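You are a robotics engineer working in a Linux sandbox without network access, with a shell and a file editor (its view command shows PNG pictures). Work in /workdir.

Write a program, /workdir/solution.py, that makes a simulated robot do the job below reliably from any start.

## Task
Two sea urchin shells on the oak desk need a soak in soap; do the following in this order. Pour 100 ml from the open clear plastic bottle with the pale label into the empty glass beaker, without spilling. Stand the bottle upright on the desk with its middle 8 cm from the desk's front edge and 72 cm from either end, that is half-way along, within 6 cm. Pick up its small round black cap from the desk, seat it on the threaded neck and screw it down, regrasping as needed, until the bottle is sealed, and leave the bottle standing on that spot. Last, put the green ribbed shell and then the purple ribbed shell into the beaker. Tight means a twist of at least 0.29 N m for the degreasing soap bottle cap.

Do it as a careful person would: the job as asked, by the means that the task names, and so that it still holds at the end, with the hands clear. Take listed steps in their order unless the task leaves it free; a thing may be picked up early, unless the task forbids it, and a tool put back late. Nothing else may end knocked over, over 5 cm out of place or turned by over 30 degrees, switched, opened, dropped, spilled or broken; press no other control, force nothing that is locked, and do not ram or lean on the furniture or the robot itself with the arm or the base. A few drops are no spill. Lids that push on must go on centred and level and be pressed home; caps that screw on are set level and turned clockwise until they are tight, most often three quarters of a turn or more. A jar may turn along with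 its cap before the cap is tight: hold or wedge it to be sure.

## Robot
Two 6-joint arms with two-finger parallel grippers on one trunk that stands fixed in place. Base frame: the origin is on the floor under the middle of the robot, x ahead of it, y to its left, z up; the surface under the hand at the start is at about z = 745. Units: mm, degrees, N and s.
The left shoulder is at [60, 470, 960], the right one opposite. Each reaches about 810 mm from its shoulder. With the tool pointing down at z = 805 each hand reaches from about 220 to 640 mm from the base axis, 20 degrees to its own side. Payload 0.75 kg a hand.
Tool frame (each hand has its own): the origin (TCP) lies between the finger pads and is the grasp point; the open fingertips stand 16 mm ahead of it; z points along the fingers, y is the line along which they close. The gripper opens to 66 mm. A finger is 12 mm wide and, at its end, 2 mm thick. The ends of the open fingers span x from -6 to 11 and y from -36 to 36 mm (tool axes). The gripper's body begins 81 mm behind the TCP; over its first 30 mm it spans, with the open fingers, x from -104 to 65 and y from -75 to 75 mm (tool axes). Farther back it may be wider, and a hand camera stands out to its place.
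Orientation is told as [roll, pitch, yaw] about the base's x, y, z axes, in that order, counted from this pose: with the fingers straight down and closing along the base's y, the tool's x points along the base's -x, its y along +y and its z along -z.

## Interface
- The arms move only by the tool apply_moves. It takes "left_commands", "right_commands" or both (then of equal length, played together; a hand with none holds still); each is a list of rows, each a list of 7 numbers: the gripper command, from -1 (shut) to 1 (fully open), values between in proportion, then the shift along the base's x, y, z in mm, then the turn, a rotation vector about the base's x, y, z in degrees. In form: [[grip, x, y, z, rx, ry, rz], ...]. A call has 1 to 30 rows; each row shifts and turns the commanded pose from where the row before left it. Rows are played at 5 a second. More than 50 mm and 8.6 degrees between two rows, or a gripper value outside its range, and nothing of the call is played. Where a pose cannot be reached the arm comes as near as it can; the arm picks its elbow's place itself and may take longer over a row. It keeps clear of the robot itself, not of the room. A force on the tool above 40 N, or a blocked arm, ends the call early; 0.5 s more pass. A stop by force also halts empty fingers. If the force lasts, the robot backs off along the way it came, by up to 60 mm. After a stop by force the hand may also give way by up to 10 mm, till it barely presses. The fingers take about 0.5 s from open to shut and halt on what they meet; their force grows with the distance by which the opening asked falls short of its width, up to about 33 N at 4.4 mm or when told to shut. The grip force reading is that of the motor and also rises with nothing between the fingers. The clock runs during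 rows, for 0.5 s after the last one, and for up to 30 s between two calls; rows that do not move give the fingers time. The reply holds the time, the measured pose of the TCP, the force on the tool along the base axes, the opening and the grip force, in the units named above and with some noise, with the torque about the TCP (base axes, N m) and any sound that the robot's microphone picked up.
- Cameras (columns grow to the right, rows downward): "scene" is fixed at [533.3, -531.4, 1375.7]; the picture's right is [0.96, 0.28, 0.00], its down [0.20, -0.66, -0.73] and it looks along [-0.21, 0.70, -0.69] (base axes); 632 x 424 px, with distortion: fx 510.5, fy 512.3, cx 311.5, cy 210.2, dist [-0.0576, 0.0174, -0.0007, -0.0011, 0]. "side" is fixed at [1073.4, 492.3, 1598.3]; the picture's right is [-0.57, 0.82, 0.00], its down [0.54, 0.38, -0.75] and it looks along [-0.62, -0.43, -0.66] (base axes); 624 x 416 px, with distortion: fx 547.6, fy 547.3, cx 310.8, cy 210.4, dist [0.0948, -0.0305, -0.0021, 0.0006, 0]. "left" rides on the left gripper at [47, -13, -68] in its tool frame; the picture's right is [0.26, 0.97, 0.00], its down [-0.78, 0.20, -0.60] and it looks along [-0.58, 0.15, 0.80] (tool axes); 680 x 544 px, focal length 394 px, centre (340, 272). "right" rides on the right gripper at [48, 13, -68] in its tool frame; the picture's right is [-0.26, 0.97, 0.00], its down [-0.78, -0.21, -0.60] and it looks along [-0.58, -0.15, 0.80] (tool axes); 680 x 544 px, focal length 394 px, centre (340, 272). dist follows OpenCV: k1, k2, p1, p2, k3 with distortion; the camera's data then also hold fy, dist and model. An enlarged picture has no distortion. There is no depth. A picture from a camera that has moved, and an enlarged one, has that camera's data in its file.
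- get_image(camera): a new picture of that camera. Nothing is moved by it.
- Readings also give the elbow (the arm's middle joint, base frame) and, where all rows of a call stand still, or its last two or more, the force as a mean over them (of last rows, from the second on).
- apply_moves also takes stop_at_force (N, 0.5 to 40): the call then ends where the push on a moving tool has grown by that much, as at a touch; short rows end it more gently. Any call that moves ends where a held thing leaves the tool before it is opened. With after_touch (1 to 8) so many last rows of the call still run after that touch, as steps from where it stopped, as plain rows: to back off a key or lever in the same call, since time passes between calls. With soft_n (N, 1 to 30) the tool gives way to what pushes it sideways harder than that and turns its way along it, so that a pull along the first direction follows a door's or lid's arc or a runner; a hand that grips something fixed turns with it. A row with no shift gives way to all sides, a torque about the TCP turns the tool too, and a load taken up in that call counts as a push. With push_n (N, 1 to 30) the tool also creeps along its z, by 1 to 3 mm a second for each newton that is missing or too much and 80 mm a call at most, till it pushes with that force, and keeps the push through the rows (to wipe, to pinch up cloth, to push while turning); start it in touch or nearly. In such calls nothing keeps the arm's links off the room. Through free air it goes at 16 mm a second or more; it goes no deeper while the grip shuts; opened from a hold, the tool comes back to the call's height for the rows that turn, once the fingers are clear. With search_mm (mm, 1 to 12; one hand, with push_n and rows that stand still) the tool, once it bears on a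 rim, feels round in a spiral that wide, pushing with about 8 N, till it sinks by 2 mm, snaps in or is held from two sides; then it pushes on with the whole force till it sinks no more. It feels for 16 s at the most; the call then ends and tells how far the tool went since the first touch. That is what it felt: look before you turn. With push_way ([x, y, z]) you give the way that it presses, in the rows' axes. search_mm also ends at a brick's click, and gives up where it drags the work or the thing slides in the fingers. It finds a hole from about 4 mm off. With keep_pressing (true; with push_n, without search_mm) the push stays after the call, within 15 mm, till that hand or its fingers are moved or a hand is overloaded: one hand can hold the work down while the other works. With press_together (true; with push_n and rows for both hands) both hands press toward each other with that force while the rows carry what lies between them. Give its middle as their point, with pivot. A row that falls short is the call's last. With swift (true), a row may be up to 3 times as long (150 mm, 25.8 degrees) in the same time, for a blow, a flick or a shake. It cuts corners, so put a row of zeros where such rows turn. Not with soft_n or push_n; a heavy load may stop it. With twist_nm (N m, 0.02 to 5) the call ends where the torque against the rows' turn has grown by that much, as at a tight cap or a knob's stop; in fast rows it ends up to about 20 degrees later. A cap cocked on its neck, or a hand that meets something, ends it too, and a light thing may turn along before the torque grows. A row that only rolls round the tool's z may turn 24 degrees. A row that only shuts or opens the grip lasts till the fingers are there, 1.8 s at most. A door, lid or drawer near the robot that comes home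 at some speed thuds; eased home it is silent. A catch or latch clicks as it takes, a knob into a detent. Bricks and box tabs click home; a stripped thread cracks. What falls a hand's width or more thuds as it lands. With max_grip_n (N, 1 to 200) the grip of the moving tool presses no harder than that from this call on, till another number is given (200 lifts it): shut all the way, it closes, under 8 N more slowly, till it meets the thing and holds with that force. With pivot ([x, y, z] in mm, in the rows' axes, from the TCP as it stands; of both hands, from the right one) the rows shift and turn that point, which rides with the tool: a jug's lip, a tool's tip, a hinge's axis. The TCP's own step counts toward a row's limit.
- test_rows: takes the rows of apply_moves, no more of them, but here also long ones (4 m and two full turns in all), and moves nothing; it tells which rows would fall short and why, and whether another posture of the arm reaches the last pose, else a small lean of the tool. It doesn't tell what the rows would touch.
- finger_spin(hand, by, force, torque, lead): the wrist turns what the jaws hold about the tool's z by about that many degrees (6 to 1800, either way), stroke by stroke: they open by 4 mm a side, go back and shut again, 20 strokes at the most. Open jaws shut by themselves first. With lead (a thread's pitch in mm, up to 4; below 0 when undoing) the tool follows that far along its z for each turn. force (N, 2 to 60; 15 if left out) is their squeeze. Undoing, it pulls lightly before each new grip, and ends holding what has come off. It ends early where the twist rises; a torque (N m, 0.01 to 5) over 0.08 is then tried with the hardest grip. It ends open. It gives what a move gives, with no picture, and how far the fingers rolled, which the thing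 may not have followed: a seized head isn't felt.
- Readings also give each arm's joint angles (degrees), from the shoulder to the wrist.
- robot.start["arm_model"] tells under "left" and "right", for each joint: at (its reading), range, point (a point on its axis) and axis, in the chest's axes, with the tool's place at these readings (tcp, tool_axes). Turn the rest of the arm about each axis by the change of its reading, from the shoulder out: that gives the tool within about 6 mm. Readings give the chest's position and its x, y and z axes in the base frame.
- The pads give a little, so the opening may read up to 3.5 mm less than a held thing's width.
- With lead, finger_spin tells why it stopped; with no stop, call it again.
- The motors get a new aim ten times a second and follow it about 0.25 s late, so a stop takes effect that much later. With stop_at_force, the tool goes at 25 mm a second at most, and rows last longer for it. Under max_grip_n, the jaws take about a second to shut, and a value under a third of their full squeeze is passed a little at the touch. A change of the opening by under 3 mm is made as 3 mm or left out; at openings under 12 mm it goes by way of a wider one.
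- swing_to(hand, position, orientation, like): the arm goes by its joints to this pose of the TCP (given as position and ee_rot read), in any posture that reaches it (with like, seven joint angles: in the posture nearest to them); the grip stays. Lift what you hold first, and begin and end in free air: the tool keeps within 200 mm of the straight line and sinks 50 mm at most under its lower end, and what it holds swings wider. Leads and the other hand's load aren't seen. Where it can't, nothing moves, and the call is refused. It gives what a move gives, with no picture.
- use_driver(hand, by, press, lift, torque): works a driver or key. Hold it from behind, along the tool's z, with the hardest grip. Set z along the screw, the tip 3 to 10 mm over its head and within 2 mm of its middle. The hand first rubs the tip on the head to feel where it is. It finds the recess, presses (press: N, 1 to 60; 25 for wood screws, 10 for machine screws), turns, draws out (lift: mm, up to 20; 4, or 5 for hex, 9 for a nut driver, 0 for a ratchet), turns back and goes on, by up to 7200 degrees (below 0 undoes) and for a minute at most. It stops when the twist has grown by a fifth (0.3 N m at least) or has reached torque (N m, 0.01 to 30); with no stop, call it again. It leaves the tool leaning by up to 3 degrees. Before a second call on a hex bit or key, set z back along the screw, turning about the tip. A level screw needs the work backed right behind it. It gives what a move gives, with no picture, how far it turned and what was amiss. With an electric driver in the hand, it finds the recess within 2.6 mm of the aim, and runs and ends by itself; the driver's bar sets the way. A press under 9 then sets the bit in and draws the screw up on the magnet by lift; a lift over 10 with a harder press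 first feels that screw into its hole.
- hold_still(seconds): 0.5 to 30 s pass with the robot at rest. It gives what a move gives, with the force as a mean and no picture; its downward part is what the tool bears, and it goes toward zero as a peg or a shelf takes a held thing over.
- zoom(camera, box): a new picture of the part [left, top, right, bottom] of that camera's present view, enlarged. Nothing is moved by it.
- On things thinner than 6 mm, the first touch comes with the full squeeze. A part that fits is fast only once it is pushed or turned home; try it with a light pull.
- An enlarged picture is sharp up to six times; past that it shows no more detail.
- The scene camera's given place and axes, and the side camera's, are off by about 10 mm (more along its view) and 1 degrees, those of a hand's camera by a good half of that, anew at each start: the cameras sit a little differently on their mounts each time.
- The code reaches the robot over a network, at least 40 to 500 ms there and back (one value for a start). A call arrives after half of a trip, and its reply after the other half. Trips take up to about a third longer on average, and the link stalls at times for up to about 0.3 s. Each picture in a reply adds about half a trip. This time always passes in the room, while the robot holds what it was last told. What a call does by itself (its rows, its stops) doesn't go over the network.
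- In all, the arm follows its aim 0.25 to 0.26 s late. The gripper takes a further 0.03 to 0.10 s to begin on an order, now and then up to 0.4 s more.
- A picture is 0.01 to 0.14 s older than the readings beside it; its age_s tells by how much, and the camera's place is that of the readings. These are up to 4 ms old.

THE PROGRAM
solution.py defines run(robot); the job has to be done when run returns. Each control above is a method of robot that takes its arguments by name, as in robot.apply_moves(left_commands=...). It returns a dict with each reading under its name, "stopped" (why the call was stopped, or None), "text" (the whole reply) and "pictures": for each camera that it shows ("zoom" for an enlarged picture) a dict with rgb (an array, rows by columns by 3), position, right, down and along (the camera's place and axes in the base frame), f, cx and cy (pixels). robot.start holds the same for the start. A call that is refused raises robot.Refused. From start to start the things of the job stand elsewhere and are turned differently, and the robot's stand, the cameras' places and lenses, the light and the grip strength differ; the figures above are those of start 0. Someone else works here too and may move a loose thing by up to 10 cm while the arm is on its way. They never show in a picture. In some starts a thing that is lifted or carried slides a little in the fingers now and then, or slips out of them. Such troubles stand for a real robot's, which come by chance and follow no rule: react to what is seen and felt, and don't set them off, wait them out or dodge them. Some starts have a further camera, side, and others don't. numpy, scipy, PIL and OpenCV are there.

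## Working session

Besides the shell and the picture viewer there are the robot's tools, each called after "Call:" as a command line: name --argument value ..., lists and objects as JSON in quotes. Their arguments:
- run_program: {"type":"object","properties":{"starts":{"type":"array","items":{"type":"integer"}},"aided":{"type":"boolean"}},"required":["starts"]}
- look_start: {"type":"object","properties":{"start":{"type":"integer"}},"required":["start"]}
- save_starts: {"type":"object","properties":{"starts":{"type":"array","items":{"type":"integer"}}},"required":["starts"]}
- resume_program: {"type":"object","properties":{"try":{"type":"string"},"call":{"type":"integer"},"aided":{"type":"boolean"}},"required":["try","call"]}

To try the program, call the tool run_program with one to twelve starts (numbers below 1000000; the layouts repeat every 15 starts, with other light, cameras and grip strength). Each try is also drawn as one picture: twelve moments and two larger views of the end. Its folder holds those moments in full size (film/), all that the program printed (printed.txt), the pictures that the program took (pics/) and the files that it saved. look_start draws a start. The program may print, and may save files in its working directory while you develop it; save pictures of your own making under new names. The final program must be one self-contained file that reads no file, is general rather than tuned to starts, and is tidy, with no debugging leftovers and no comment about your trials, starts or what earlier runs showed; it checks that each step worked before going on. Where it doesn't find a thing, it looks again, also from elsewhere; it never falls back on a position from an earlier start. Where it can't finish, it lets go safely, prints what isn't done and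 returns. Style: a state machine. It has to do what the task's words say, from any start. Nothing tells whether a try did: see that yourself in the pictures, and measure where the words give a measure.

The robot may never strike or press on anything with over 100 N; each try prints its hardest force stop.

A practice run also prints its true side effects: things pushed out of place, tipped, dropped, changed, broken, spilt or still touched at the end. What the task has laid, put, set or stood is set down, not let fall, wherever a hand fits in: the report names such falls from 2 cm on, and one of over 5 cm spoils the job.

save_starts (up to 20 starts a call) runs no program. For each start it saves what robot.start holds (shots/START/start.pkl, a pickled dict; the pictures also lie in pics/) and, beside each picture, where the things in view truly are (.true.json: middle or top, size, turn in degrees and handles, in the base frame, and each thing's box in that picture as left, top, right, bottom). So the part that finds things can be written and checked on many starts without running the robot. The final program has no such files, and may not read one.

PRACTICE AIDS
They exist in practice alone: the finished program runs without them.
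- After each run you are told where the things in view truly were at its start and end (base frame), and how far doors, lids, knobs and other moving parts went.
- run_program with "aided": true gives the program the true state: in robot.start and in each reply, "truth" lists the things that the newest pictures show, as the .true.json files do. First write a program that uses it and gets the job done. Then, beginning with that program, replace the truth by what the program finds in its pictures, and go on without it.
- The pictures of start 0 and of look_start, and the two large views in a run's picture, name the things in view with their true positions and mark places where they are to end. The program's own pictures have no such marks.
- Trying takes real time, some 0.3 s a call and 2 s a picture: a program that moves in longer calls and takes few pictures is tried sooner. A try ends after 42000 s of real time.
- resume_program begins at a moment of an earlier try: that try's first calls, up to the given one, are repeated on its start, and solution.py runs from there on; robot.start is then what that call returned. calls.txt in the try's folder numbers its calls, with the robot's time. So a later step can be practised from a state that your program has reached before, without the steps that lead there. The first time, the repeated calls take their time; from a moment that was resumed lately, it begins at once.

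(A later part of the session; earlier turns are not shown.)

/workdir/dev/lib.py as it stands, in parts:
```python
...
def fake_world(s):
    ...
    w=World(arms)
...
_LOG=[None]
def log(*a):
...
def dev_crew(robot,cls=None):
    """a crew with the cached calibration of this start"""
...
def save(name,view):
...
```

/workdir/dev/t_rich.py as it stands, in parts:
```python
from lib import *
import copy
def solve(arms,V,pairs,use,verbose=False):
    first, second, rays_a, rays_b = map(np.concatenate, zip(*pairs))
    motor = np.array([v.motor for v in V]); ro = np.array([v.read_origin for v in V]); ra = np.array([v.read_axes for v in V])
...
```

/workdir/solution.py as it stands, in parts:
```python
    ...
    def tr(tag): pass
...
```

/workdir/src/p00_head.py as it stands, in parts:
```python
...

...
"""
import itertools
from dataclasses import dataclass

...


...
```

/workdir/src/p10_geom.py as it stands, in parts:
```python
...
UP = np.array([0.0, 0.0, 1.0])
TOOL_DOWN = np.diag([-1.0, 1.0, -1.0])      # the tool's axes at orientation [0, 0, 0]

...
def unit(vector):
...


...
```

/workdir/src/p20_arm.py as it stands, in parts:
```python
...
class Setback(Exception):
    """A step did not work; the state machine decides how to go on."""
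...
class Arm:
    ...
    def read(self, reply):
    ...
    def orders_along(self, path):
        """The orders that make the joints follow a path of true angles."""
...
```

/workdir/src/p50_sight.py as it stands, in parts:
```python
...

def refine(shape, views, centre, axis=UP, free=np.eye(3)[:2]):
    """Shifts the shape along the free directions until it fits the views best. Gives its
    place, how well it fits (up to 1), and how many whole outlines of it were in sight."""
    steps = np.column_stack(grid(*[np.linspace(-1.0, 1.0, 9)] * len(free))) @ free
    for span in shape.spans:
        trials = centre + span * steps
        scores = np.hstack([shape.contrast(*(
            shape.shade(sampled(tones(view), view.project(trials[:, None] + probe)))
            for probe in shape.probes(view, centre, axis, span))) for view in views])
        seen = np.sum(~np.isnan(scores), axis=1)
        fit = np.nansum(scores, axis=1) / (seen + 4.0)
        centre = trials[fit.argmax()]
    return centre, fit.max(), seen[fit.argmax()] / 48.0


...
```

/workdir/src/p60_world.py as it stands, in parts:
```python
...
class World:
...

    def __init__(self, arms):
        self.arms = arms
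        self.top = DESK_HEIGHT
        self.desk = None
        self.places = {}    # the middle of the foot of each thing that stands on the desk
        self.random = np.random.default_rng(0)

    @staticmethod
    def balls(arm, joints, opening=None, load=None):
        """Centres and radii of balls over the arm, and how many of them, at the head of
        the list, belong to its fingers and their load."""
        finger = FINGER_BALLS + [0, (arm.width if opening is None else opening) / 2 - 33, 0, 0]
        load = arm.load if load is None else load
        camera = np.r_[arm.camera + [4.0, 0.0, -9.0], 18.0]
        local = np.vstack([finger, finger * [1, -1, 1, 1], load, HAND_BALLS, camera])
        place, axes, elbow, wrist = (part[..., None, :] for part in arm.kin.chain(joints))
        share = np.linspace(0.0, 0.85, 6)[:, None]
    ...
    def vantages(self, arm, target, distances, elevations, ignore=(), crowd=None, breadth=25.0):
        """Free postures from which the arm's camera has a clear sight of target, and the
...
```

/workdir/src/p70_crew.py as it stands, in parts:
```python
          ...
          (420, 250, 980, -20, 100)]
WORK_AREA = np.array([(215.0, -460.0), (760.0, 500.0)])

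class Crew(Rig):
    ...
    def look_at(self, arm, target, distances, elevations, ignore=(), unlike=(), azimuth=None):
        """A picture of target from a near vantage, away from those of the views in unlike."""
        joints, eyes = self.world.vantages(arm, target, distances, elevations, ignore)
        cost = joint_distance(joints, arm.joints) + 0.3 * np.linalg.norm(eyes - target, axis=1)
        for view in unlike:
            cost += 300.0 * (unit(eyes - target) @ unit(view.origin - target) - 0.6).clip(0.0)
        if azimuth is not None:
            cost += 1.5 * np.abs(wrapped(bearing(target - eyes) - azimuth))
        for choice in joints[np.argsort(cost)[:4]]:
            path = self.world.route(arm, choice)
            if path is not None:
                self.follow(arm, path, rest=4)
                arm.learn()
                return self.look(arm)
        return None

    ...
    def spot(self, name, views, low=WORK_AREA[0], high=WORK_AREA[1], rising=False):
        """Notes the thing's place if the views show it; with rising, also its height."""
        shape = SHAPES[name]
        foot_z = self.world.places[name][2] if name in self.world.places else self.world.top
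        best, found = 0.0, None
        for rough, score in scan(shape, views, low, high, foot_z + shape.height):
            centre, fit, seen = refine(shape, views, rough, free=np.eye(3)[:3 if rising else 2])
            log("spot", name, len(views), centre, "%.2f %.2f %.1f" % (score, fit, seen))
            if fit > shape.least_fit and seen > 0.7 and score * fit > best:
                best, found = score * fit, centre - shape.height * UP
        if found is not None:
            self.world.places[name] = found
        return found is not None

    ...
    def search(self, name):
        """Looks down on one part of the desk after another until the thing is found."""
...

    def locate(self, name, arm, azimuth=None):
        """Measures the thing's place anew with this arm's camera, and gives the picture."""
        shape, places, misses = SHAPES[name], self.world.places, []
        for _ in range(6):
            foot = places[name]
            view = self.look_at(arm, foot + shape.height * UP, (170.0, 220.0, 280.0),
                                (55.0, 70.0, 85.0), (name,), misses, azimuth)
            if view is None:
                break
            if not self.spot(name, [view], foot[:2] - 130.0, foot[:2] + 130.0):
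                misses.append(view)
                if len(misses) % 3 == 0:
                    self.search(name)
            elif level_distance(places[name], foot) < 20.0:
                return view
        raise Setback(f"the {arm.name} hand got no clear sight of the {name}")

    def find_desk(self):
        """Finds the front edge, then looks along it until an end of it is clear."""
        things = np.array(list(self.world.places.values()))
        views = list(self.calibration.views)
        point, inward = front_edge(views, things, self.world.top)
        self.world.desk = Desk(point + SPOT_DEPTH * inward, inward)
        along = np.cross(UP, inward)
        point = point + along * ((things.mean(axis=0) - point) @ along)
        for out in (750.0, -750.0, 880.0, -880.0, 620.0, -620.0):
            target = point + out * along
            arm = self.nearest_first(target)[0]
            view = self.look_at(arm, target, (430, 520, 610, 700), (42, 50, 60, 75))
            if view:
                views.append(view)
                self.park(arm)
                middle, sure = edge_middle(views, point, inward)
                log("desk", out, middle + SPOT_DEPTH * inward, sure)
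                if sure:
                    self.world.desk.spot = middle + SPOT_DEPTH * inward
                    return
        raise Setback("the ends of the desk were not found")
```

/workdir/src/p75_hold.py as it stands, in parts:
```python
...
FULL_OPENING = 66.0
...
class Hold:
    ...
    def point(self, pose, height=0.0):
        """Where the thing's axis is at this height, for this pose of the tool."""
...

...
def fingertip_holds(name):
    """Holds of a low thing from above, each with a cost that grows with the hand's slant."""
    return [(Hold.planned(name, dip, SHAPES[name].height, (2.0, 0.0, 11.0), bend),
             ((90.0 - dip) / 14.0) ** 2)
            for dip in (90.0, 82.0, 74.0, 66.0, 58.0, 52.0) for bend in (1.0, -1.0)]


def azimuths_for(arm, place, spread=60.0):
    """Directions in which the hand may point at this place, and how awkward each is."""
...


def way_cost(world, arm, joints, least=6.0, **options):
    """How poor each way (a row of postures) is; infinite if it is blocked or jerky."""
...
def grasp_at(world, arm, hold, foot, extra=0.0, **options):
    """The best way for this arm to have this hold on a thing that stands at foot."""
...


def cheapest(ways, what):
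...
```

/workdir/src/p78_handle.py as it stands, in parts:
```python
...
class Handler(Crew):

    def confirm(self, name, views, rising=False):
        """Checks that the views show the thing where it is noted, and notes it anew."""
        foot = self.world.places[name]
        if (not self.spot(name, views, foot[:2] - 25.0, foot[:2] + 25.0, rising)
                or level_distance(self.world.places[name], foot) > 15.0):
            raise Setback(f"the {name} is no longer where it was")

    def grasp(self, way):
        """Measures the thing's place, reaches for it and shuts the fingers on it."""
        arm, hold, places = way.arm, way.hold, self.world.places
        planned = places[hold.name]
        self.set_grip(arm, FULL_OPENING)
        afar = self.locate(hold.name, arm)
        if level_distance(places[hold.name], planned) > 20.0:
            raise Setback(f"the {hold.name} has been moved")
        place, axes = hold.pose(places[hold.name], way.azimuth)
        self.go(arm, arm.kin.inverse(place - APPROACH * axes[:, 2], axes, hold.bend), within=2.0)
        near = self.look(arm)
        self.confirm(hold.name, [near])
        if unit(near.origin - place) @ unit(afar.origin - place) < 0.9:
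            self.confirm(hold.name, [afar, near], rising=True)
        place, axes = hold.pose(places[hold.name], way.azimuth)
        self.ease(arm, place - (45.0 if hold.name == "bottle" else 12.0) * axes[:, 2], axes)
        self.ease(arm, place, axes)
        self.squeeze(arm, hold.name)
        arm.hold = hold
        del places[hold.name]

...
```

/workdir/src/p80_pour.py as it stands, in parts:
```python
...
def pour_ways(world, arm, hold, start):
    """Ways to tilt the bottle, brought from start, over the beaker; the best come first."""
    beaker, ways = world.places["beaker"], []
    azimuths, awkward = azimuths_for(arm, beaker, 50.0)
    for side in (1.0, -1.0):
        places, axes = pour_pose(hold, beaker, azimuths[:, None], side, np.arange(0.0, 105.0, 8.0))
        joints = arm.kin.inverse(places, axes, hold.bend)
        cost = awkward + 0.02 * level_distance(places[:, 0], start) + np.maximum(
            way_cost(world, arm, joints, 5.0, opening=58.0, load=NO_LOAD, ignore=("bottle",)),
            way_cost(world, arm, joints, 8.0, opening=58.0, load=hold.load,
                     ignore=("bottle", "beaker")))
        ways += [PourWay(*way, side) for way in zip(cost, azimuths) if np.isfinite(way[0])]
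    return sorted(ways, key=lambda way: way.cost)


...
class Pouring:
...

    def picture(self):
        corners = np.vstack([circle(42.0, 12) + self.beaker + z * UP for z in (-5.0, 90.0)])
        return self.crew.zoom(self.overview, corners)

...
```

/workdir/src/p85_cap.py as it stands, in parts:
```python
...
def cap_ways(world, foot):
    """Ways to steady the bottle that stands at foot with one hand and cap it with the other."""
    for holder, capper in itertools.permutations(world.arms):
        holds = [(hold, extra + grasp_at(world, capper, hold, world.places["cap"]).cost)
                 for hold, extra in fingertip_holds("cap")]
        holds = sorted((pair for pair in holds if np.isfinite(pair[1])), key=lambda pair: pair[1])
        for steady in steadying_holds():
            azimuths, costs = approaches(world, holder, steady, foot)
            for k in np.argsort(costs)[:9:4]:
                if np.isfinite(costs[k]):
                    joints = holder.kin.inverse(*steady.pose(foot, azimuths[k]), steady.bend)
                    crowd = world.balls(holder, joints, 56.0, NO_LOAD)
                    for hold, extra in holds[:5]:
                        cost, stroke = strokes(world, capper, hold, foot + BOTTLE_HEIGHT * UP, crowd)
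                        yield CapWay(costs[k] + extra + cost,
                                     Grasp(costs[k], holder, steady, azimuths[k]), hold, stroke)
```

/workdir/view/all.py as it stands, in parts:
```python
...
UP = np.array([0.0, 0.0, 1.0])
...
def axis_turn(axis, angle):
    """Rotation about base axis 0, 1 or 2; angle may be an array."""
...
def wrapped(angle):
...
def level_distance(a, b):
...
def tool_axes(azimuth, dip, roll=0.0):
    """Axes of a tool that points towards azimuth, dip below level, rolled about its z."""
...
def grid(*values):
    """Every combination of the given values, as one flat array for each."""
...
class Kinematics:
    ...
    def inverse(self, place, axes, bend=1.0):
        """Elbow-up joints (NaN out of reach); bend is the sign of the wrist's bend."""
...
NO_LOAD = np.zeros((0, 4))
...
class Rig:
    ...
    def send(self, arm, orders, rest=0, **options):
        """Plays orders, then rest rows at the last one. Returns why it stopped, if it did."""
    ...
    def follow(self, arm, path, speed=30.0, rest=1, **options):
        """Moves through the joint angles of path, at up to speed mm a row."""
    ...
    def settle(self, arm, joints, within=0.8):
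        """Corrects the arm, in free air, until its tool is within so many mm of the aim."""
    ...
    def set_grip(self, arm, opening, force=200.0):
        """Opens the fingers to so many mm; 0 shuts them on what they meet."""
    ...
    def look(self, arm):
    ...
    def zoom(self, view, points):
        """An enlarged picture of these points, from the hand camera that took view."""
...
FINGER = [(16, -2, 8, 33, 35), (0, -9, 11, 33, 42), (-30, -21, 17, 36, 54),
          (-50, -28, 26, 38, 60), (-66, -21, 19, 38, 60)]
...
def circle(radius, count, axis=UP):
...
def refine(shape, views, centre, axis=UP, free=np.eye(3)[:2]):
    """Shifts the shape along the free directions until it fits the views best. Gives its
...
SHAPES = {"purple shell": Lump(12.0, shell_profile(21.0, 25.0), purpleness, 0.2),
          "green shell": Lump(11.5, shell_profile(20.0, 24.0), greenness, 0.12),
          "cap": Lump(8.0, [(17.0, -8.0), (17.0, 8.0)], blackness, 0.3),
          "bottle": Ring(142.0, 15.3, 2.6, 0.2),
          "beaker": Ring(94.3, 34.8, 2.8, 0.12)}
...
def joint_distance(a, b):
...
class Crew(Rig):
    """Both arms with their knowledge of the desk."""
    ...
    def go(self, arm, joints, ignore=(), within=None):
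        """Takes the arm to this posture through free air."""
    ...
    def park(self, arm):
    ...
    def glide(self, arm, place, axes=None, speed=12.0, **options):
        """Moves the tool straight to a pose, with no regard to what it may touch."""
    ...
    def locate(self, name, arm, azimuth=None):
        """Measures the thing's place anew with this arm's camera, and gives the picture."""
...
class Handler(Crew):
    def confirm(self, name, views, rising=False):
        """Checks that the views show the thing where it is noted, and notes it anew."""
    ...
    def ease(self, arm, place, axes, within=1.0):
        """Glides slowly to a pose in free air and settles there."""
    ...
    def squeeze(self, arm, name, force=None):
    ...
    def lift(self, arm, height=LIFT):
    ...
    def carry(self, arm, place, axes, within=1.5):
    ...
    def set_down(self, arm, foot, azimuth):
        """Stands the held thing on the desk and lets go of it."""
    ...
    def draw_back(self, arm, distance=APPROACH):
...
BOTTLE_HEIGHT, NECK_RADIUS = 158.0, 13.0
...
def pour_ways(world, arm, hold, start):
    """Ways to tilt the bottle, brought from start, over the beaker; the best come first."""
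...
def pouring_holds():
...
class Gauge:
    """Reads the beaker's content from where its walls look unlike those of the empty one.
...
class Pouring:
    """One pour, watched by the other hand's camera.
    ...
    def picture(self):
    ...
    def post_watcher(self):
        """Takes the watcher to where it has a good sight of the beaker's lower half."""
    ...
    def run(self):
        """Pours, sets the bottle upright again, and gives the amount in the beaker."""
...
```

```bash
cd /workdir; python - <<'E'
def sub(p,a,b):
    s=open(p).read(); assert s.count(a)>=1,(p,a); open(p,'w').write(s.replace(a,b,1))
sub('src/p60_world.py','''    @staticmethod
    def balls(''','''    def imagined(self, name, foot):
        """The world as it would be with the thing standing at foot."""
        world = copy.copy(self)
        world.places = {**self.places, name: foot}
        return world

    @staticmethod
    def balls(''')
sub('src/p00_head.py','import itertools\n','import copy\nimport itertools\n')
sub('src/p85_cap.py','''    for holder, capper in''','''    world = world.imagined("bottle", foot)
    for holder, capper in''')
sub('src/p75_hold.py','((90.0 - dip) / 14.0) ** 2','(90.0 - dip) / 6.0')
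E
cat >> src/p85_cap.py <<'E'


class Capping:
    """Seats the held cap on the bottle, which the other hand steadies, and screws it down."""

    def __init__(self, crew, arm, stroke):
        self.crew, self.arm, self.stroke = crew, arm, stroke
        self.hold = arm.hold
        self.top = crew.world.places["bottle"] + BOTTLE_HEIGHT * UP

    def pose(self, height, azimuth):
        """The tool's pose with the cap's lower edge this far over the bottle's top."""
        return self.hold.pose(self.top + height * UP, azimuth)

    def joints(self, height, azimuths):
        return self.arm.kin.inverse(*self.pose(height, np.array(azimuths)), self.hold.bend)

    @property
    def height(self):
        return (self.hold.point(self.arm.pose) - self.top)[2]

    def measure_cap(self):
        """Finds how the cap sits in the fingers."""
        shape, (_, axes) = SHAPES["cap"], self.arm.pose
        expected = self.hold.point(self.arm.pose, shape.height)
        view = self.crew.look(self.arm)
        centre, fit, seen = refine(shape, [view], expected, axes @ self.hold.axis, axes.T)
        log("cap in hand", (centre - expected) @ axes, fit, seen)
        self.crew.keep("caphand", view)
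        if fit < 0.2:
            raise Setback("the cap is not seen between the fingers")
        self.hold.foot = self.hold.foot + (centre - expected) @ axes

    def aim(self):
        """Measures the neck from just over it."""
        collar = self.top - (BOTTLE_HEIGHT - SHAPES["bottle"].height) * UP
        view = self.crew.look(self.arm)
        centre, fit, seen = refine(SHAPES["bottle"], [view], collar)
        log("neck", centre - collar, fit, seen)
        self.crew.keep("neck", view)
        if fit > 0.15:
            self.top = self.top + centre - collar

    def report(self, tag):
        arm = self.arm
        log(tag, "t %.0f" % self.crew.reply["t"], self.hold.point(arm.pose) - self.top, "az %.0f" % self.hold.azimuth(arm.pose[1]),
            "F", arm.force, "M", arm.moment, "w", arm.width, self.crew.reply["stopped"], self.crew.tr("cap"))

    def seat(self):
        crew, arm, azimuth = self.crew, self.arm, self.stroke[0]
        crew.carry(arm, *self.pose(28.0, azimuth))
        self.aim()
        crew.ease(arm, *self.pose(3.0, azimuth), within=0.6)
        self.report("over")
        crew.glide(arm, *self.pose(-13.0, azimuth), speed=2.5, rest=3)
        self.report("seated")

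    def turn(self):
        """One stroke. Gives how far it turned, and whether the twist ended it."""
        crew, arm = self.crew, self.arm
        azimuths = np.arange(self.stroke[0], self.stroke[-1] - 0.1, -4.0)[1:]
        orders = arm.orders_along(self.joints(self.height - 3.0, azimuths))
        stopped = crew.send(arm, orders, twist_nm=0.4)
        self.report("turned")
        return wrapped(self.stroke[0] - self.hold.azimuth(arm.pose[1])), stopped

    def regrip(self):
        crew, arm = self.crew, self.arm
        height = self.height
        azimuth = self.hold.azimuth(arm.pose[1])
        crew.send(arm, arm.orders_along([self.joints(height, azimuth + 1.0)]))
        crew.set_grip(arm, 52.0)
        path = self.joints(height, np.linspace(azimuth, self.stroke[0], 12))
        crew.follow(arm, path, rest=2)
        crew.settle(arm, path[-1], 1.0)
        crew.squeeze(arm, "cap", 200.0)
E
cat > src/p88_shell.py <<'E'


# ---------------------------------------------------------------------------
# Shells
# ---------------------------------------------------------------------------

RELEASE_PLAY = 5.0          # the fingers open by this much to let a shell go
HOVER = 35.0                # a shell waits this far over the place where it is let go


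def finger_points(opening):
    """Points along the outer edges of both fingers, tool axes."""
    table = np.array(FINGER[::-1], float)
    z = np.arange(-50.0, 17.0, 2.0)
    low, high, outer = (np.interp(z, table[:, 0], table[:, k]) for k in (1, 2, 4))
    return np.vstack([np.column_stack([x, side * (outer + opening / 2.0 - 33.0), z])
                      for x in (low, high) for side in (1.0, -1.0)])


def release_place(hold, axes, beaker, opening):
    """Where the tool, turned like axes, holds a shell lowest in the beaker's mouth."""
    middle = axes @ (hold.foot + SHAPES[hold.name].height * hold.axis)
    fingers = finger_points(opening) @ axes.T - middle
    too_wide = np.hypot(fingers[:, 0], fingers[:, 1]) > Gauge.RADIUS - 3.0
    return beaker + (SHAPES["beaker"].height + 2.0 - fingers[too_wide, 2].min()) * UP - middle


@dataclass
class Drop:
    cost: float
    axes: np.ndarray
    bend: float


def drops(world, arm, hold):
    """Ways for this arm to lower a shell into the beaker's mouth."""
    beaker = world.places["beaker"]
    azimuths, awkward = azimuths_for(arm, beaker)
    for dip, bend in itertools.product((90.0, 80.0, 70.0, 60.0, 50.0, 42.0), (1.0, -1.0)):
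        axes = tool_axes(azimuths, dip)
        offset = release_place(hold, tool_axes(0.0, dip), np.zeros(3), 48.0)
        places = beaker + axis_turn(2, azimuths) @ offset
        joints = arm.kin.inverse(places[:, None] + np.array([0.0, HOVER])[:, None] * UP,
                                 axes[:, None], bend)
        costs = awkward + (90.0 - dip) / 4.0 + way_cost(
            world, arm, joints, opening=48.0, load=NO_LOAD, ignore=("beaker", hold.name))
        yield Drop(costs.min(), axes[costs.argmin()], bend)


def best_grasp(world, arm, name, foot):
    world = world.imagined(name, foot)
    return min((grasp_at(world, arm, hold, foot, extra) for hold, extra in fingertip_holds(name)),
               key=lambda way: way.cost)


def shell_ways(world, name):
    """Ways to bring the shell to the beaker: (cost, grasp, None) for one hand, or (cost,
    grasp, (foot, azimuth)) where the first hand lays it down for the other."""
    ways = []
    for arm, other in itertools.permutations(world.arms):
        grasp = best_grasp(world, arm, name, world.places[name])
        if not np.isfinite(grasp.cost):
            continue
        direct, second = (min(drop.cost for drop in drops(world, hand, grasp.hold))
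                          for hand in (arm, other))
        ways.append((grasp.cost + direct, grasp, None))
        if second + 15.0 < direct:
            for foot in free_spots(world, name)[:5]:
                lay = grasp_at(world.imagined(name, foot), arm, grasp.hold, foot)
                cost = grasp.cost + lay.cost + best_grasp(world, other, name, foot).cost + second
                ways.append((cost + 15.0, grasp, (foot, lay.azimuth)))
    return ways


def free_spots(world, name):
    """Bare places near the desk's front for a thing; those nearest to both arms first."""
    desk = world.desk
    depth, along = grid(np.arange(-20.0, 121.0, 20.0), np.arange(-340.0, 121.0, 20.0))
    feet = desk.spot + depth[:, None] * desk.inward + along[:, None] * np.cross(UP, desk.inward)
    feet[:, 2] = world.top
    apart = np.min([level_distance(feet, foot) for other, foot in world.places.items()
                    if other != name], axis=0)
    reach = np.max([level_distance(feet, arm.kin.shoulder) for arm in world.arms], axis=0)
    cost = reach + 2.0 * (130.0 - apart).clip(0.0)
    return feet[[k for k in np.argsort(cost) if apart[k] > 75.0]]
E
cat > src/p90_job.py <<'E'


# ---------------------------------------------------------------------------
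# The job
# ---------------------------------------------------------------------------

class Job(Handler):

    def choose_spot(self):
        """Where, close to the asked spot, both hands can work on the bottle best."""
        spot = np.r_[self.world.desk.spot[:2], self.world.top]
        feet = np.vstack([spot, spot + circle(24.0, 8)])
        costs = [min((way.cost for way in cap_ways(self.world, foot)), default=np.inf)
                 + 0.12 * level_distance(foot, spot) for foot in feet]
        log("spot costs", np.array(costs))
        return feet[np.argmin(costs)]

    def take_bottle(self):
        world, ways = self.world, []
        foot = world.places["bottle"]
        self.foot = self.choose_spot()
        for arm, hold in itertools.product(self.arms, pouring_holds()):
            pours = [way.cost for way in pour_ways(world, arm, hold, foot)]
            stand = grasp_at(world.imagined("bottle", self.foot), arm, hold, self.foot)
            ways.append(grasp_at(world, arm, hold, foot, min(pours, default=np.inf) + stand.cost))
        way = cheapest(ways, "take the bottle")
        self.park(self.other(way.arm))
        self.locate("beaker", way.arm)
        self.grasp(way)
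        self.lift(way.arm)
        return way.arm

    def pour(self, arm):
        for way in pour_ways(self.world, arm, arm.hold, arm.pose[0])[:12]:
            pouring = Pouring(self, arm, way)
            if len(pouring.vantages()[0]):
                break
        else:
            raise Setback("there is no way to pour")
        self.carry(arm, *pouring.pose(0.0))
        self.locate("beaker", pouring.watcher)
        log("watcher sees", self.world.places["beaker"] - pouring.beaker)
        if level_distance(self.world.places["beaker"], pouring.beaker) > 9.0:
            raise Setback("the beaker has been moved")
        pouring.post_watcher()
        content = pouring.run()
        log("poured", content)
        self.pouring = pouring
        self.park(pouring.watcher)

    def stand_bottle(self, arm):
        way = cheapest([grasp_at(self.world, arm, arm.hold, self.foot)], "stand the bottle")
        self.set_down(arm, self.foot, way.azimuth)
        self.park(arm)

    def cap(self):
        way = cheapest(cap_ways(self.world, self.world.places["bottle"]), "cap the bottle")
        holder = way.steadying.arm
        capper = self.other(holder)
        log("cap way", way.cost, holder.name, way.steadying.azimuth, way.hold.axis, way.hold.bend, way.stroke[[0, -1]])
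        self.grasp(way.steadying)
        self.world.places["bottle"] = holder.hold.point(holder.pose)
        holder.hold = None
        self.locate("bottle", capper)
        self.grasp(cheapest([grasp_at(self.world, capper, way.hold, self.world.places["cap"],
                                      crowd=self.world.crowd(capper))], "take the cap"))
        self.lift(capper)
        capping = Capping(self, capper, way.stroke)
        capping.measure_cap()
        capping.seat()
        return capping

    def shell(self, name):
        _, way, relay = min(shell_ways(self.world, name), key=lambda way: way[0])
        arm = way.arm
        log("shell way", name, arm.name, way.cost, way.hold.axis, relay)
        self.park(self.other(arm))
        if not relay:
            self.locate("beaker", arm)
        self.grasp(way)
        self.lift(arm)
        if relay:
            self.set_down(arm, *relay)
            self.park(arm)
            return self.shell(name)
        drop = cheapest(drops(self.world, arm, arm.hold), "reach the beaker")
        opening = arm.width + RELEASE_PLAY
        place = release_place(arm.hold, drop.axes, self.world.places["beaker"], opening + 1.0)
        self.go(arm, arm.kin.inverse(place + HOVER * UP, drop.axes, drop.bend), within=2.0)
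        view = self.look(arm)
        self.keep("hover" + name[0], view)
        self.confirm("beaker", [view])
        place = release_place(arm.hold, drop.axes, self.world.places["beaker"], opening + 1.0)
        self.ease(arm, place + 18.0 * UP, drop.axes)
        self.ease(arm, place, drop.axes)
        log("release", place - self.world.places["beaker"], drop.axes[:, 2], self.tr("shell"))
        arm.hold = None
        self.set_grip(arm, opening)
        log("released", arm.width, self.tr("shell"))
        self.glide(arm, place + HOVER * UP, speed=8.0, rest=2)
        self.set_grip(arm, FULL_OPENING)
        self.keep("after" + name[0], self.look(arm))
E
cat >> dev/lib.py <<'E'
def _keep(self,name,view):
    self.__dict__.setdefault('kept',{})[name]=view; view.tones=None
    save(name+'.png',view); pickle.dump(self.kept,open('kept.pkl','wb'))
def _tr(self,word):
    if 'truth' not in self.robot.start: return ''
    out={}
    for cam in ('scene','left'):
        for t in self.robot.get_image(camera=cam).get('truth',[]):
            if word in t['name']: out[tuple(t['centre'])]={k:v for k,v in t.items() if k not in('name','centre','size','box','foot_top_z')}
        if out: break
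    return out
Crew.keep=_keep; Crew.tr=_tr
E
cd dev; cat > t_plan.py <<'E'
from lib import *
import time
for s in range(15):
    arms,w=fake_world(s); t=time.time(); out=[]
    j=Job.__new__(Job); j.world=w; j.arms=arms
    import lib; lib._LOG[0]=open('/dev/null','w')
    f=j.choose_spot(); b=cheapest(cap_ways(w,f),'')
    dip=lambda h:np.degrees(np.arcsin(-h.upright[2,2]))
    out.append('%s c%.0f(h%.0f %s az%.0f) dip%.0f st%d'%(np.round(f-w.desk.spot)[:2],b.cost,b.steadying.cost,b.steadying.arm.name[0],b.steadying.azimuth,dip(b.hold),np.ptp(b.stroke)))
    w.places['bottle']=f; del w.places['cap']
    for n in ('green shell','purple shell'):
        c,g,r=min(shell_ways(w,n),key=lambda x:x[0]); d=min(drops(w,g.arm if r is None else j.other(g.arm),g.hold),key=lambda x:x.cost)
        out.append('c%.0f %s dip%.0f %s drop%.0f'%(c,g.arm.name[0],dip(g.hold),'' if r is None else np.round(r[0][:2]),np.degrees(np.arcsin(-d.axes[2,2])))); del w.places[n]
    print(s,' | '.join(out),'%.1fs'%(time.time()-t))
h=fingertip_holds('green shell')[0][0]
for dip in (90,70,50): print(dip,release_place(h,tool_axes(0.,dip),np.zeros(3),47.))
E
python t_plan.py
```

```text
0 [0. 0.] c27(h12 r az73) dip66 st70 | c29 r dip90 [347. -21.] drop50 | c31 r dip74 [361.  -7.] drop50 0.9s
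1 [ -6. -23.] c19(h11 r az79) dip82 st89 | c7 l dip52  drop90 | c3 l dip74  drop90 0.6s
2 [-23.   6.] c26(h11 r az55) dip82 st120 | c11 r dip90  drop50 | c14 r dip74  drop50 0.6s
3 [0. 0.] c21(h10 r az68) dip82 st70 | c2 l dip82  drop90 | c0 l dip90  drop90 0.8s
4 [0. 0.] c19(h11 r az78) dip82 st89 | c7 l dip66  drop80 | c8 l dip90  drop80 1.1s
5 [0. 0.] c19(h11 r az78) dip82 st90 | c5 l dip90  drop90 | c1 l dip82  drop90 1.1s
6 [-23.   6.] c27(h11 r az71) dip58 st70 | c8 r dip90  drop60 | c10 r dip82  drop60 0.7s
7 [ -6. -23.] c20(h11 r az79) dip82 st90 | c3 l dip74  drop90 | c5 l dip58  drop90 0.7s
8 [0. 0.] c20(h11 r az78) dip82 st90 | c12 l dip52  drop90 | c2 l dip82  drop90 1.2s
9 [0. 0.] c21(h9 r az70) dip74 st70 | c7 l dip66  drop80 | c11 l dip52  drop80 1.0s
10 [0. 0.] c23(h10 r az68) dip66 st90 | c4 l dip66  drop90 | c2 l dip90  drop90 0.7s
11 [-23.   6.] c27(h11 r az63) dip58 st70 | c6 r dip90  drop70 | c5 r dip90  drop70 0.8s
12 [0. 0.] c29(h11 r az69) dip58 st70 | c10 r dip90  drop50 | c11 r dip82  drop50 0.6s
13 [0. 0.] c20(h11 r az72) dip82 st89 | c3 l dip74  drop90 | c25 l dip90  drop90 1.0s
14 [0. 0.] c20(h10 r az68) dip82 st70 | c2 l dip90  drop90 | c1 l dip82  drop90 0.7s
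90 [  2.    0.  104.3]
70 [ -1.88   0.   107.07]
50 [ -5.54   0.   108.53]
```

```bash
cd /workdir; cat > solution.py <<'E'
import sys,traceback; sys.path.insert(0,'/workdir/dev')
from lib import *
def run(robot):
    try: go(robot)
    except Exception: log(traceback.format_exc()[-700:])
def go(robot):
    c=dev_crew(robot,Job); w=c.world
    arm=c.take_bottle(); c.pour(arm); c.keep('poured',c.pouring.picture()) if 0 else None
    c.stand_bottle(arm); log('stood',c.tr('soap bottle'))
    cap=c.cap(); total=0
    for k in range(9):
        by,stopped=cap.turn(); total+=by; log('total',total)
        if stopped: break
        cap.regrip()
    c.keep('tight',c.look(cap.arm))
    a=cap.arm; a.hold=None; c.set_grip(a,66); c.draw_back(a); c.park(a)
    h=c.other(a); c.set_grip(h,66); c.draw_back(h); c.park(h)
    c.shell('green shell'); c.shell('purple shell')
    for a in c.arms: c.park(a)
E
```

```text
(no output)
```

Call:
run_program --starts '[1]' --aided true

```text
start 1: the program ran to its end; ended at 24 s after 9 calls; force stops 0; side effects: none; picture: runs/014_start1/film.png
truly, at the start (base frame, mm): degreasing soap bottle middle [397.0, 89.0, 824.0], turned 49.0 degrees; lab beaker middle [510.0, 349.0, 792.0], turned -56.0 degrees; desk top top [640.0, 210.0, 745.0], turned -90.0 degrees; sea urchin shell middle [506.0, -53.0, 757.0], turned -96.0 degrees; sea urchin shell middle [555.0, 114.0, 757.0], turned 70.0 degrees; degreasing soap bottle cap middle [380.0, 320.0, 753.0], turned -90.0 degrees; folded invoice middle [435.0, 505.0, 745.0], its own corners [[321.0, 534.0, 745.0], [490.0, 401.0, 745.0], [549.0, 476.0, 745.0], [380.0, 609.0, 745.0]], 100% lying open; leaflet middle [510.0, 585.0, 745.0], its own corners [[406.0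, 617.0, 745.0], [559.0, 488.0, 745.0], [614.0, 553.0, 745.0], [461.0, 682.0, 745.0]], 100% lying open; earbud case lid middle [389.0, 700.0, 765.0], turned to -0.0 degrees (shut 0.0, open 110.0)
truly, at the end (base frame, mm): degreasing soap bottle middle [397.0, 89.0, 824.0], turned 49.0 degrees; lab beaker middle [510.0, 349.0, 792.0], turned -56.0 degrees; desk top top [640.0, 210.0, 745.0], turned -90.0 degrees; sea urchin shell middle [506.0, -53.0, 757.0], turned -96.0 degrees; sea urchin shell middle [555.0, 114.0, 757.0], turned 70.0 degrees; degreasing soap bottle cap middle [380.0, 320.0, 753.0], turned -90.0 degrees; keyboard middle [675.0, 155.0, 753.0], turned -89.0 degrees; folded invoice middle [435.0, 505.0, 745.0], its own corners [[321.0, 534.0, 745.0], [490.0, 401.0, 745.0], [549.0, 476.0, 745.0], [380.0, 609.0, 745.0]], 100% lying open
truly, parts that move: earbud case lid turns from 0 (shut) to 110 (open) degrees: -0 at the start, -0 to -0 on the way, -0 at the end
```

```bash
cd /workdir; cut -c1-260 $(ls -d runs/* | tail -1)/out.txt | grep -v '^spot [bcgp]'
```

```text
Traceback (most recent call last):
  File "solution.py", line 4, in run
    try: go(robot)
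         ~~^^^^^^^
  File "solution.py", line 8, in go
    arm=c.take_bottle(); c.pour(arm); c.keep('poured',c.pouring.picture()) if 0 else None
  File "/workdir/view/all.py", line 1689, in take_bottle
    self.grasp(way)
    ~~~~~~~~~~^^^^^
  File "/workdir/view/all.py", line 1201, in grasp
    self.confirm(hold.name, [near])
    ~~~~~~~~~~~~^^^^^^^^^^^^^^^^^^^
  File "/workdir/view/all.py", line 1188, in confirm
    raise Setback(f"the {name} is no longer where it was")
lib.Setback: the bottle is no longer where it was
```

```bash
cd /workdir; cat runs/014_start1/out.txt | head -12 | cut -c1-150; ls runs/014_start1/pics | tail -4
```

```text
spot costs [22.43   inf 23.86 22.1  20.91 22.04   inf   inf   inf]
spot beaker 1 [503.05 349.15 840.82] 0.24 0.48 1.0
spot bottle 1 [390.2   90.3  887.33] 0.33 0.66 1.0
Traceback (most recent call last):
  File "solution.py", line 4, in run
    try: go(robot)
         ~~^^^^^^^
  File "solution.py", line 8, in go
    arm=c.take_bottle(); c.pour(arm); c.keep('poured',c.pouring.picture()) if 0 else None
  File "/workdir/view/all.py", line 1689, in take_bottle
    self.grasp(way)
    ~~~~~~~~~~^^^^^
009_left.json
009_left.png
012_left.json
012_left.png
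```

```bash
cd /workdir; cat > tools/sub.py <<'E'
def sub(p,a,b):
    p='/workdir/'+p
    s=open(p).read(); assert s.count(a)>=1,(p,a); open(p,'w').write(s.replace(a,b,1))
def between(p,a,b,new):
    p='/workdir/'+p
    s=open(p).read(); i=s.index(a); j=s.index(b,i) if b else len(s); open(p,'w').write(s[:i]+new+s[j:])
E
cd tools; python - <<'E'
from sub import *
between('src/p78_handle.py','    def confirm','    def grasp','''    def confirm(self, name, views, free=LEVEL):
        """Checks that the views show the thing about where it is noted; gives its place."""
        shape = SHAPES[name]
        noted = self.world.places[name] + shape.height * UP
        centre, fit, seen = refine(shape, views, noted, free=free)
        log("confirm", name, len(views), centre - noted, "%.2f %.1f" % (fit, seen))
        if fit < shape.least_fit or seen < 0.45:
            raise Setback(f"the {name} is no longer where it was")
        return centre - shape.height * UP

''')
between('src/p78_handle.py','        self.confirm(hold.name, [near])','        place, axes = hold.pose(places[hold.name], way.azimuth)\n        self.ease','''        self.confirm(hold.name, [near], near.axes.T[:2])
        if unit(near.origin - place) @ unit(afar.origin - place) < 0.9:
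            places[hold.name] = self.confirm(hold.name, [afar, near], np.eye(3))
        else:
            places[hold.name] = self.confirm(hold.name, [near])
''')
sub('src/p50_sight.py','free=np.eye(3)[:2]','free=LEVEL')
sub('src/p10_geom.py','TOOL_DOWN =','LEVEL = np.eye(3)[:2]                       # the two level directions\nTOOL_DOWN =')
sub('src/p70_crew.py','free=np.eye(3)[:3 if rising else 2]','free=np.eye(3) if rising else LEVEL')
sub('src/p90_job.py','self.confirm("beaker", [view])','self.world.places["beaker"] = self.confirm("beaker", [view])')
E
```

```text
(no output)
```

Call:
run_program --starts '[1]' --aided true

```text
start 1: the program ran to its end; ended at 46 s after 20 calls; force stops 0; side effects: soap bottle is still touched; picture: runs/015_start1/film.png
truly, at the start (base frame, mm): degreasing soap bottle middle [397.0, 89.0, 824.0], turned 49.0 degrees; lab beaker middle [510.0, 349.0, 792.0], turned -56.0 degrees; desk top top [640.0, 210.0, 745.0], turned -90.0 degrees; sea urchin shell middle [506.0, -53.0, 757.0], turned -96.0 degrees; sea urchin shell middle [555.0, 114.0, 757.0], turned 70.0 degrees; degreasing soap bottle cap middle [380.0, 320.0, 753.0], turned -90.0 degrees; folded invoice middle [435.0, 505.0, 745.0], its own corners [[321.0, 534.0, 745.0], [490.0, 401.0, 745.0], [549.0, 476.0, 745.0], [380.0, 609.0, 745.0]], 100% lying open; leaflet middle [510.0, 585.0, 745.0], its own corners [[406.0, 617.0, 745.0], [559.0, 488.0, 745.0], [614.0, 553.0, 745.0], [461.0, 682.0, 745.0]], 100% lying open; earbud case lid middle [389.0, 700.0, 765.0], turned to -0.0 degrees (shut 0.0, open 110.0)
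truly, at the end (base frame, mm): degreasing soap bottle middle [476.0, 253.0, 860.0], turned 77.0 degrees; lab beaker middle [510.0, 349.0, 792.0], turned -56.0 degrees; desk top top [640.0, 210.0, 745.0], turned -90.0 degrees; sea urchin shell middle [506.0, -53.0, 757.0], turned -96.0 degrees; sea urchin shell middle [555.0, 114.0, 757.0], turned 70.0 degrees; degreasing soap bottle cap middle [380.0, 320.0, 753.0], turned -90.0 degrees; keyboard middle [675.0, 155.0, 753.0], turned -89.0 degrees; folded invoice middle [435.0, 505.0, 745.0], its own corners [[321.0, 534.0, 745.0], [490.0, 401.0, 745.0], [549.0, 476.0, 745.0], [380.0, 609.0, 745.0]], 100% lying open; leaflet middle [510.0, 585.0, 745.0], its own corners [[406.0, 617.0, 745.0], [559.0, 488.0, 745.0], [614.0, 553.0, 745.0], [461.0, 682.0, 745.0]], 100% lying open; china chick middle [830.0, 145.0, 766.0], turned -90.0 degrees; laptop middle [696.0, 640.0, 830.0], turned -40.0 degrees; postcard middle [895.0, 385.0, 745.0], turned -75.0 degrees
truly, parts that move: earbud case lid turns from 0 (shut) to 110 (open) degrees: -0 at the start, -0 to -0 on the way, -0 at the end
```

```bash
cd /workdir; cut -c1-260 $(ls -d runs/* | tail -1)/out.txt | grep -v '^spot [bcgp]'
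```

```text
confirm bottle 1 [-0.25 -0.64 -0.95] 0.56 1.0
confirm bottle 2 [ 0.4 -0.6 -0.7] 0.64 2.0
squeeze bottle 54.2 26.9
Traceback (most recent call last):
  File "solution.py", line 4, in run
    try: go(robot)
         ~~^^^^^^^
  File "solution.py", line 8, in go
    arm=c.take_bottle(); c.pour(arm); c.keep('poured',c.pouring.picture()) if 0 else None
                         ~~~~~~^^^^^
  File "/workdir/view/all.py", line 1707, in pour
    self.locate("beaker", pouring.watcher)
    ~~~~~~~~~~~^^^^^^^^^^^^^^^^^^^^^^^^^^^
  File "/workdir/view/all.py", line 1023, in locate
    raise Setback(f"the {arm.name} hand got no clear sight of the {name}")
lib.Setback: the right hand got no clear sight of the beaker
```

```bash
cd /workdir/tools; python - <<'E'
from sub import *
sub('src/p70_crew.py','''        cost = joint_distance(joints, arm.joints) + 0.3 * np.linalg.norm(eyes - target, axis=1)
''','''        cost = (joint_distance(joints, arm.joints) + 0.5 * np.linalg.norm(eyes - target, axis=1)
                + 400.0 * (0.8 - unit(eyes - target)[:, 2]).clip(0.0))
''')
between('src/p70_crew.py','    def locate','    def find_desk','''    def locate(self, name, arm):
        """Measures the thing's place anew with this arm's camera, and gives the picture."""
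        shape, places, misses = SHAPES[name], self.world.places, []
        for _ in range(6):
            foot = places[name]
            centre = foot + shape.height * UP
            view = self.look_at(arm, centre, *CLOSE_SIGHTS, (name,), misses)
            if view is None:
                break
            if np.linalg.norm(view.origin - centre) > 250.0:
                close = self.zoom(view, centre + circle(shape.radius + 30.0, 8))
                if self.spot(name, [close], foot[:2] - 15.0, foot[:2] + 15.0):
                    return close
            if not self.spot(name, [view], foot[:2] - 130.0, foot[:2] + 130.0):
                misses.append(view)
                if len(misses) % 3 == 0:
                    self.search(name)
            elif level_distance(places[name], foot) < 20.0:
                return view
        raise Setback(f"the {arm.name} hand got no clear sight of the {name}")

''')
sub('src/p70_crew.py','WORK_AREA =','CLOSE_SIGHTS = (170.0, 220.0, 280.0, 350.0, 430.0), (42.0, 55.0, 70.0, 85.0)    # mm, degrees\nWORK_AREA =')
sub('src/p80_pour.py','''    def picture(self):''','''    def watchable(self):
        """Whether the watcher can check the beaker's place from above, then watch it fill."""
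        world = self.crew.world
        above, _ = world.vantages(self.watcher, self.beaker + SHAPES["beaker"].height * UP,
                                  *CLOSE_SIGHTS, ("beaker",), world.balls(self.arm, self.joints(0.0)),
                                  breadth=40.0)
        return len(above) > 10 and len(self.vantages()[0]) > 10

    def picture(self):''')
sub('src/p90_job.py','if len(pouring.vantages()[0]):','if pouring.watchable():')
sub('src/p90_job.py','[:12]:',':')
sub('src/p80_pour.py','cost = awkward + 0.02 * level_distance(places[:, 0], start) + np.maximum(','in_sight = 3.0 * side * arm.side        # the bottle had best be beyond the watcher\n        cost = awkward + in_sight + 0.02 * level_distance(places[:, 0], start) + np.maximum(')
E
```

```text
(no output)
```

Call:
run_program --starts '[1]' --aided true

```text
start 1: the program ran to its end; ended at 423 s after 238 calls; force stops 0; side effects: none; picture: runs/016_start1/film.png
truly, at the start (base frame, mm): degreasing soap bottle middle [397.0, 89.0, 824.0], turned 49.0 degrees; lab beaker middle [510.0, 349.0, 792.0], turned -56.0 degrees; desk top top [640.0, 210.0, 745.0], turned -90.0 degrees; sea urchin shell middle [506.0, -53.0, 757.0], turned -96.0 degrees; sea urchin shell middle [555.0, 114.0, 757.0], turned 70.0 degrees; degreasing soap bottle cap middle [380.0, 320.0, 753.0], turned -90.0 degrees; folded invoice middle [435.0, 505.0, 745.0], its own corners [[321.0, 534.0, 745.0], [490.0, 401.0, 745.0], [549.0, 476.0, 745.0], [380.0, 609.0, 745.0]], 100% lying open; leaflet middle [510.0, 585.0, 745.0], its own corners [[406.0, 617.0, 745.0], [559.0, 488.0, 745.0], [614.0, 553.0, 745.0], [461.0, 682.0, 745.0]], 100% lying open; earbud case lid middle [389.0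, 700.0, 765.0], turned to -0.0 degrees (shut 0.0, open 110.0)
truly, at the end (base frame, mm): degreasing soap bottle middle [373.0, 189.0, 824.0], turned 52.0 degrees; lab beaker middle [510.0, 349.0, 792.0], turned -56.0 degrees; desk top top [640.0, 210.0, 745.0], turned -90.0 degrees; sea urchin shell middle [512.0, 348.0, 781.0], turned -60.0 degrees; sea urchin shell middle [518.0, 150.0, 757.0], turned 68.0 degrees; keyboard middle [675.0, 155.0, 753.0], turned -89.0 degrees; degreasing soap bottle cap middle [373.0, 189.0, 898.0], turned -23.0 degrees; china chick middle [830.0, 145.0, 766.0], turned -90.0 degrees; computer mouse middle [680.0, -230.0, 767.0], turned -20.0 degrees; mouse mat middle [630.0, -250.0, 746.0], turned -94.0 degrees; wide monitor middle [889.0, 120.0, 981.0], turned -90.0 degrees; folded invoice middle [435.0, 505.0, 745.0], its own corners [[321.0, 534.0, 745.0], [490.0, 401.0, 745.0], [549.0, 476.0, 745.0], [380.0, 609.0, 745.0]], 100% lying open; postcard middle [895.0, 385.0, 745.0], turned -75.0 degrees
truly, parts that move: earbud case lid turns from 0 (shut) to 110 (open) degrees: -0 at the start, -0 to -0 on the way, -0 at the end; laptop lid turns from 0 (shut) to 125 (open) degrees: 97 at the start, 97 to 97 on the way, 97 at the end; laptop power button slides from 0 (shut) to 3 (open) mm: -0 at the start, -0 to -0 on the way, -0 at the end; wide monitor power button slides from 0 (shut) to 3 (open) mm: -0 at the start, -0 to -0 on the way, -0 at the end
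```

```bash
cd /workdir; cut -c1-260 $(ls -d runs/* | tail -1)/out.txt | grep -v '^spot [bcgp]'
```

```text
confirm bottle 1 [ 0.62  0.19 -1.53] 0.55 1.0
confirm bottle 2 [ 1.3 -1.  -0.8] 0.62 2.0
squeeze bottle 54.0 26.5
watcher sees [-0.85  1.9   0.  ]
backdrop 98.29977
  running 85 83
first gush 90.0 83.055
  running 86 82
tip 91.6945 97.5 1 82.2075
tip 91.77925 98.5 1 81.36
  running 84 79
tip 91.864 99.5 1 78.81750000000001
  running 93 87
tip 92.11825 100.5 1 87.2925
  running 98 94
tip 93.38900000000001 99.61825 1 94.0725
poured 94.0725
stood {(372.0, 188.0, 824.0): {'yaw': 53.0, 'tilt': 0}, (380.0, 320.0, 753.0): {'yaw': -90.0, 'tilt': 0}}
cap way 18.053581687187858 right 79.92735262007662 [-0.14  0.   -0.99] 1.0 [ -52.58 -142.58]
confirm bottle 1 [ 0.94  0.55 -1.67] 0.54 1.0
confirm bottle 2 [ 0.9  0.8 -1.5] 0.61 2.0
squeeze bottle 54.6 26.2
confirm cap 1 [-0.29  0.1  -0.3 ] 0.45 1.0
confirm cap 1 [-0.43  0.2   0.  ] 0.44 1.0
squeeze cap 33.0 13.1
cap in hand [0.05 0.27 2.4 ] 0.606574467250279 0.6458333333333334
neck [-0.7  0.5  0. ] 0.2693505837367131 1.0
over t 256 [-0.01  0.4   2.04] az -53 F [-9.41 10.24 -2.08] M [-0.35 -0.24  0.07] w 33.0 None {(370.0, 191.0, 914.0): {'yaw': -117.0, 'tilt': 1}}
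seated t 260 [  0.34  -1.3  -11.39] az -53 F [ 3.9  -1.51 10.33] M [0.38 0.28 0.06] w 32.8 None {(371.0, 189.0, 902.0): {'yaw': -113.0, 'tilt': 1}}
turned t 265 [  0.2   -1.88 -12.56] az -140 F [-12.6   9.9   1.8] M [-0.31 -0.21  0.17] w 32.8 None {(372.0, 189.0, 901.0): {'yaw': 160.0, 'tilt': 0}}
total 87.59276226438192
squeeze cap 32.3 27.0
turned t 288 [  1.23  -0.43 -13.29] az -140 F [-11.3  11.1   6.4] M [-0.23  0.05  0.16] w 32.3 None {(371.0, 189.0, 900.0): {'yaw': 74.0, 'tilt': 1}}
total 174.68059389506664
squeeze cap 31.9 27.0
turned t 303 [  0.2   -1.26 -14.89] az -139 F [-6.   6.2  7.3] M [0.   0.17 0.57] w 31.9 None {(371.0, 189.0, 899.0): {'yaw': -11.0, 'tilt': 1}}
total 260.63776407108037
squeeze cap 32.3 26.7
turned t 319 [  1.9   -1.93 -15.32] az -75 F [ 6.2 -4.7  6.3] M [ 0.17  0.66 -0.41] w 31.9 stopped in row 8 (left hand): the torque grew by the amount asked; the commanded pose is now the measured one {(373.0, 188.0, 899.0): {'yaw': -23.0, 'tilt': 0}}
total 282.89900918964133
shell way green shell left 8.131162317716107 [-0.53  0.   -0.85] None
confirm green shell 1 [ 0.03  0.49 -0.76] 0.22 1.0
confirm green shell 1 [-0.65  1.08  0.  ] 0.24 1.0
squeeze green shell 39.7 5.1
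confirm beaker 1 [-1.1 -0.8  0. ] 0.38 0.8
release [  1.93  -0.52 102.3 ] [ 0.  0. -1.] {(514.0, 347.0, 838.0): {'yaw': -65.0, 'tilt': 32}, (555.0, 114.0, 757.0): {'yaw': 70.0, 'tilt': 0}}
released 44.5 {(512.0, 348.0, 781.0): {'yaw': -60.0, 'tilt': 1}, (555.0, 114.0, 757.0): {'yaw': 70.0, 'tilt': 0}}
shell way purple shell left 2.6666666666666665 [-0.28  0.   -0.96] None
confirm purple shell 1 [-14.39 -11.36 -10.96] 0.00 1.0
Traceback (most recent call last):
  File "solution.py", line 4, in run
    try: go(robot)
         ~~^^^^^^^
  File "solution.py", line 18, in go
    c.shell('green shell'); c.shell('purple shell')
                            ~~~~~~~^^^^^^^^^^^^^^^^
  File "/workdir/view/all.py", line 1761, in shell
    self.grasp(way)
    ~~~~~~~~~~^^^^^
  File "/workdir/view/all.py", line 1211, in grasp
    self.confirm(hold.name, [near], near.axes.T[:2])
    ~~~~~~~~~~~~^^^^^^^^^^^^^^^^^^^^^^^^^^^^^^^^^^^^
  File "/workdir/view/all.py", line 1197, in confirm
    raise Setback(f"the {name} is no longer where it was")
lib.Setback: the purple shell is no longer where it was
```

```bash
cd /workdir/runs/016_start1; ls pics/*zoom.png | wc -l; f=($(ls pics/*zoom.png)); python ../../tools/mont.py ../../view/m.png 4 380 ${f[2]} ${f[22]} ${f[23]} ${f[24]} ${f[25]} ${f[26]} ${f[27]} ${f[-1]} caphand.png neck.png tight.png hoverg.png
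```

```text
35
```

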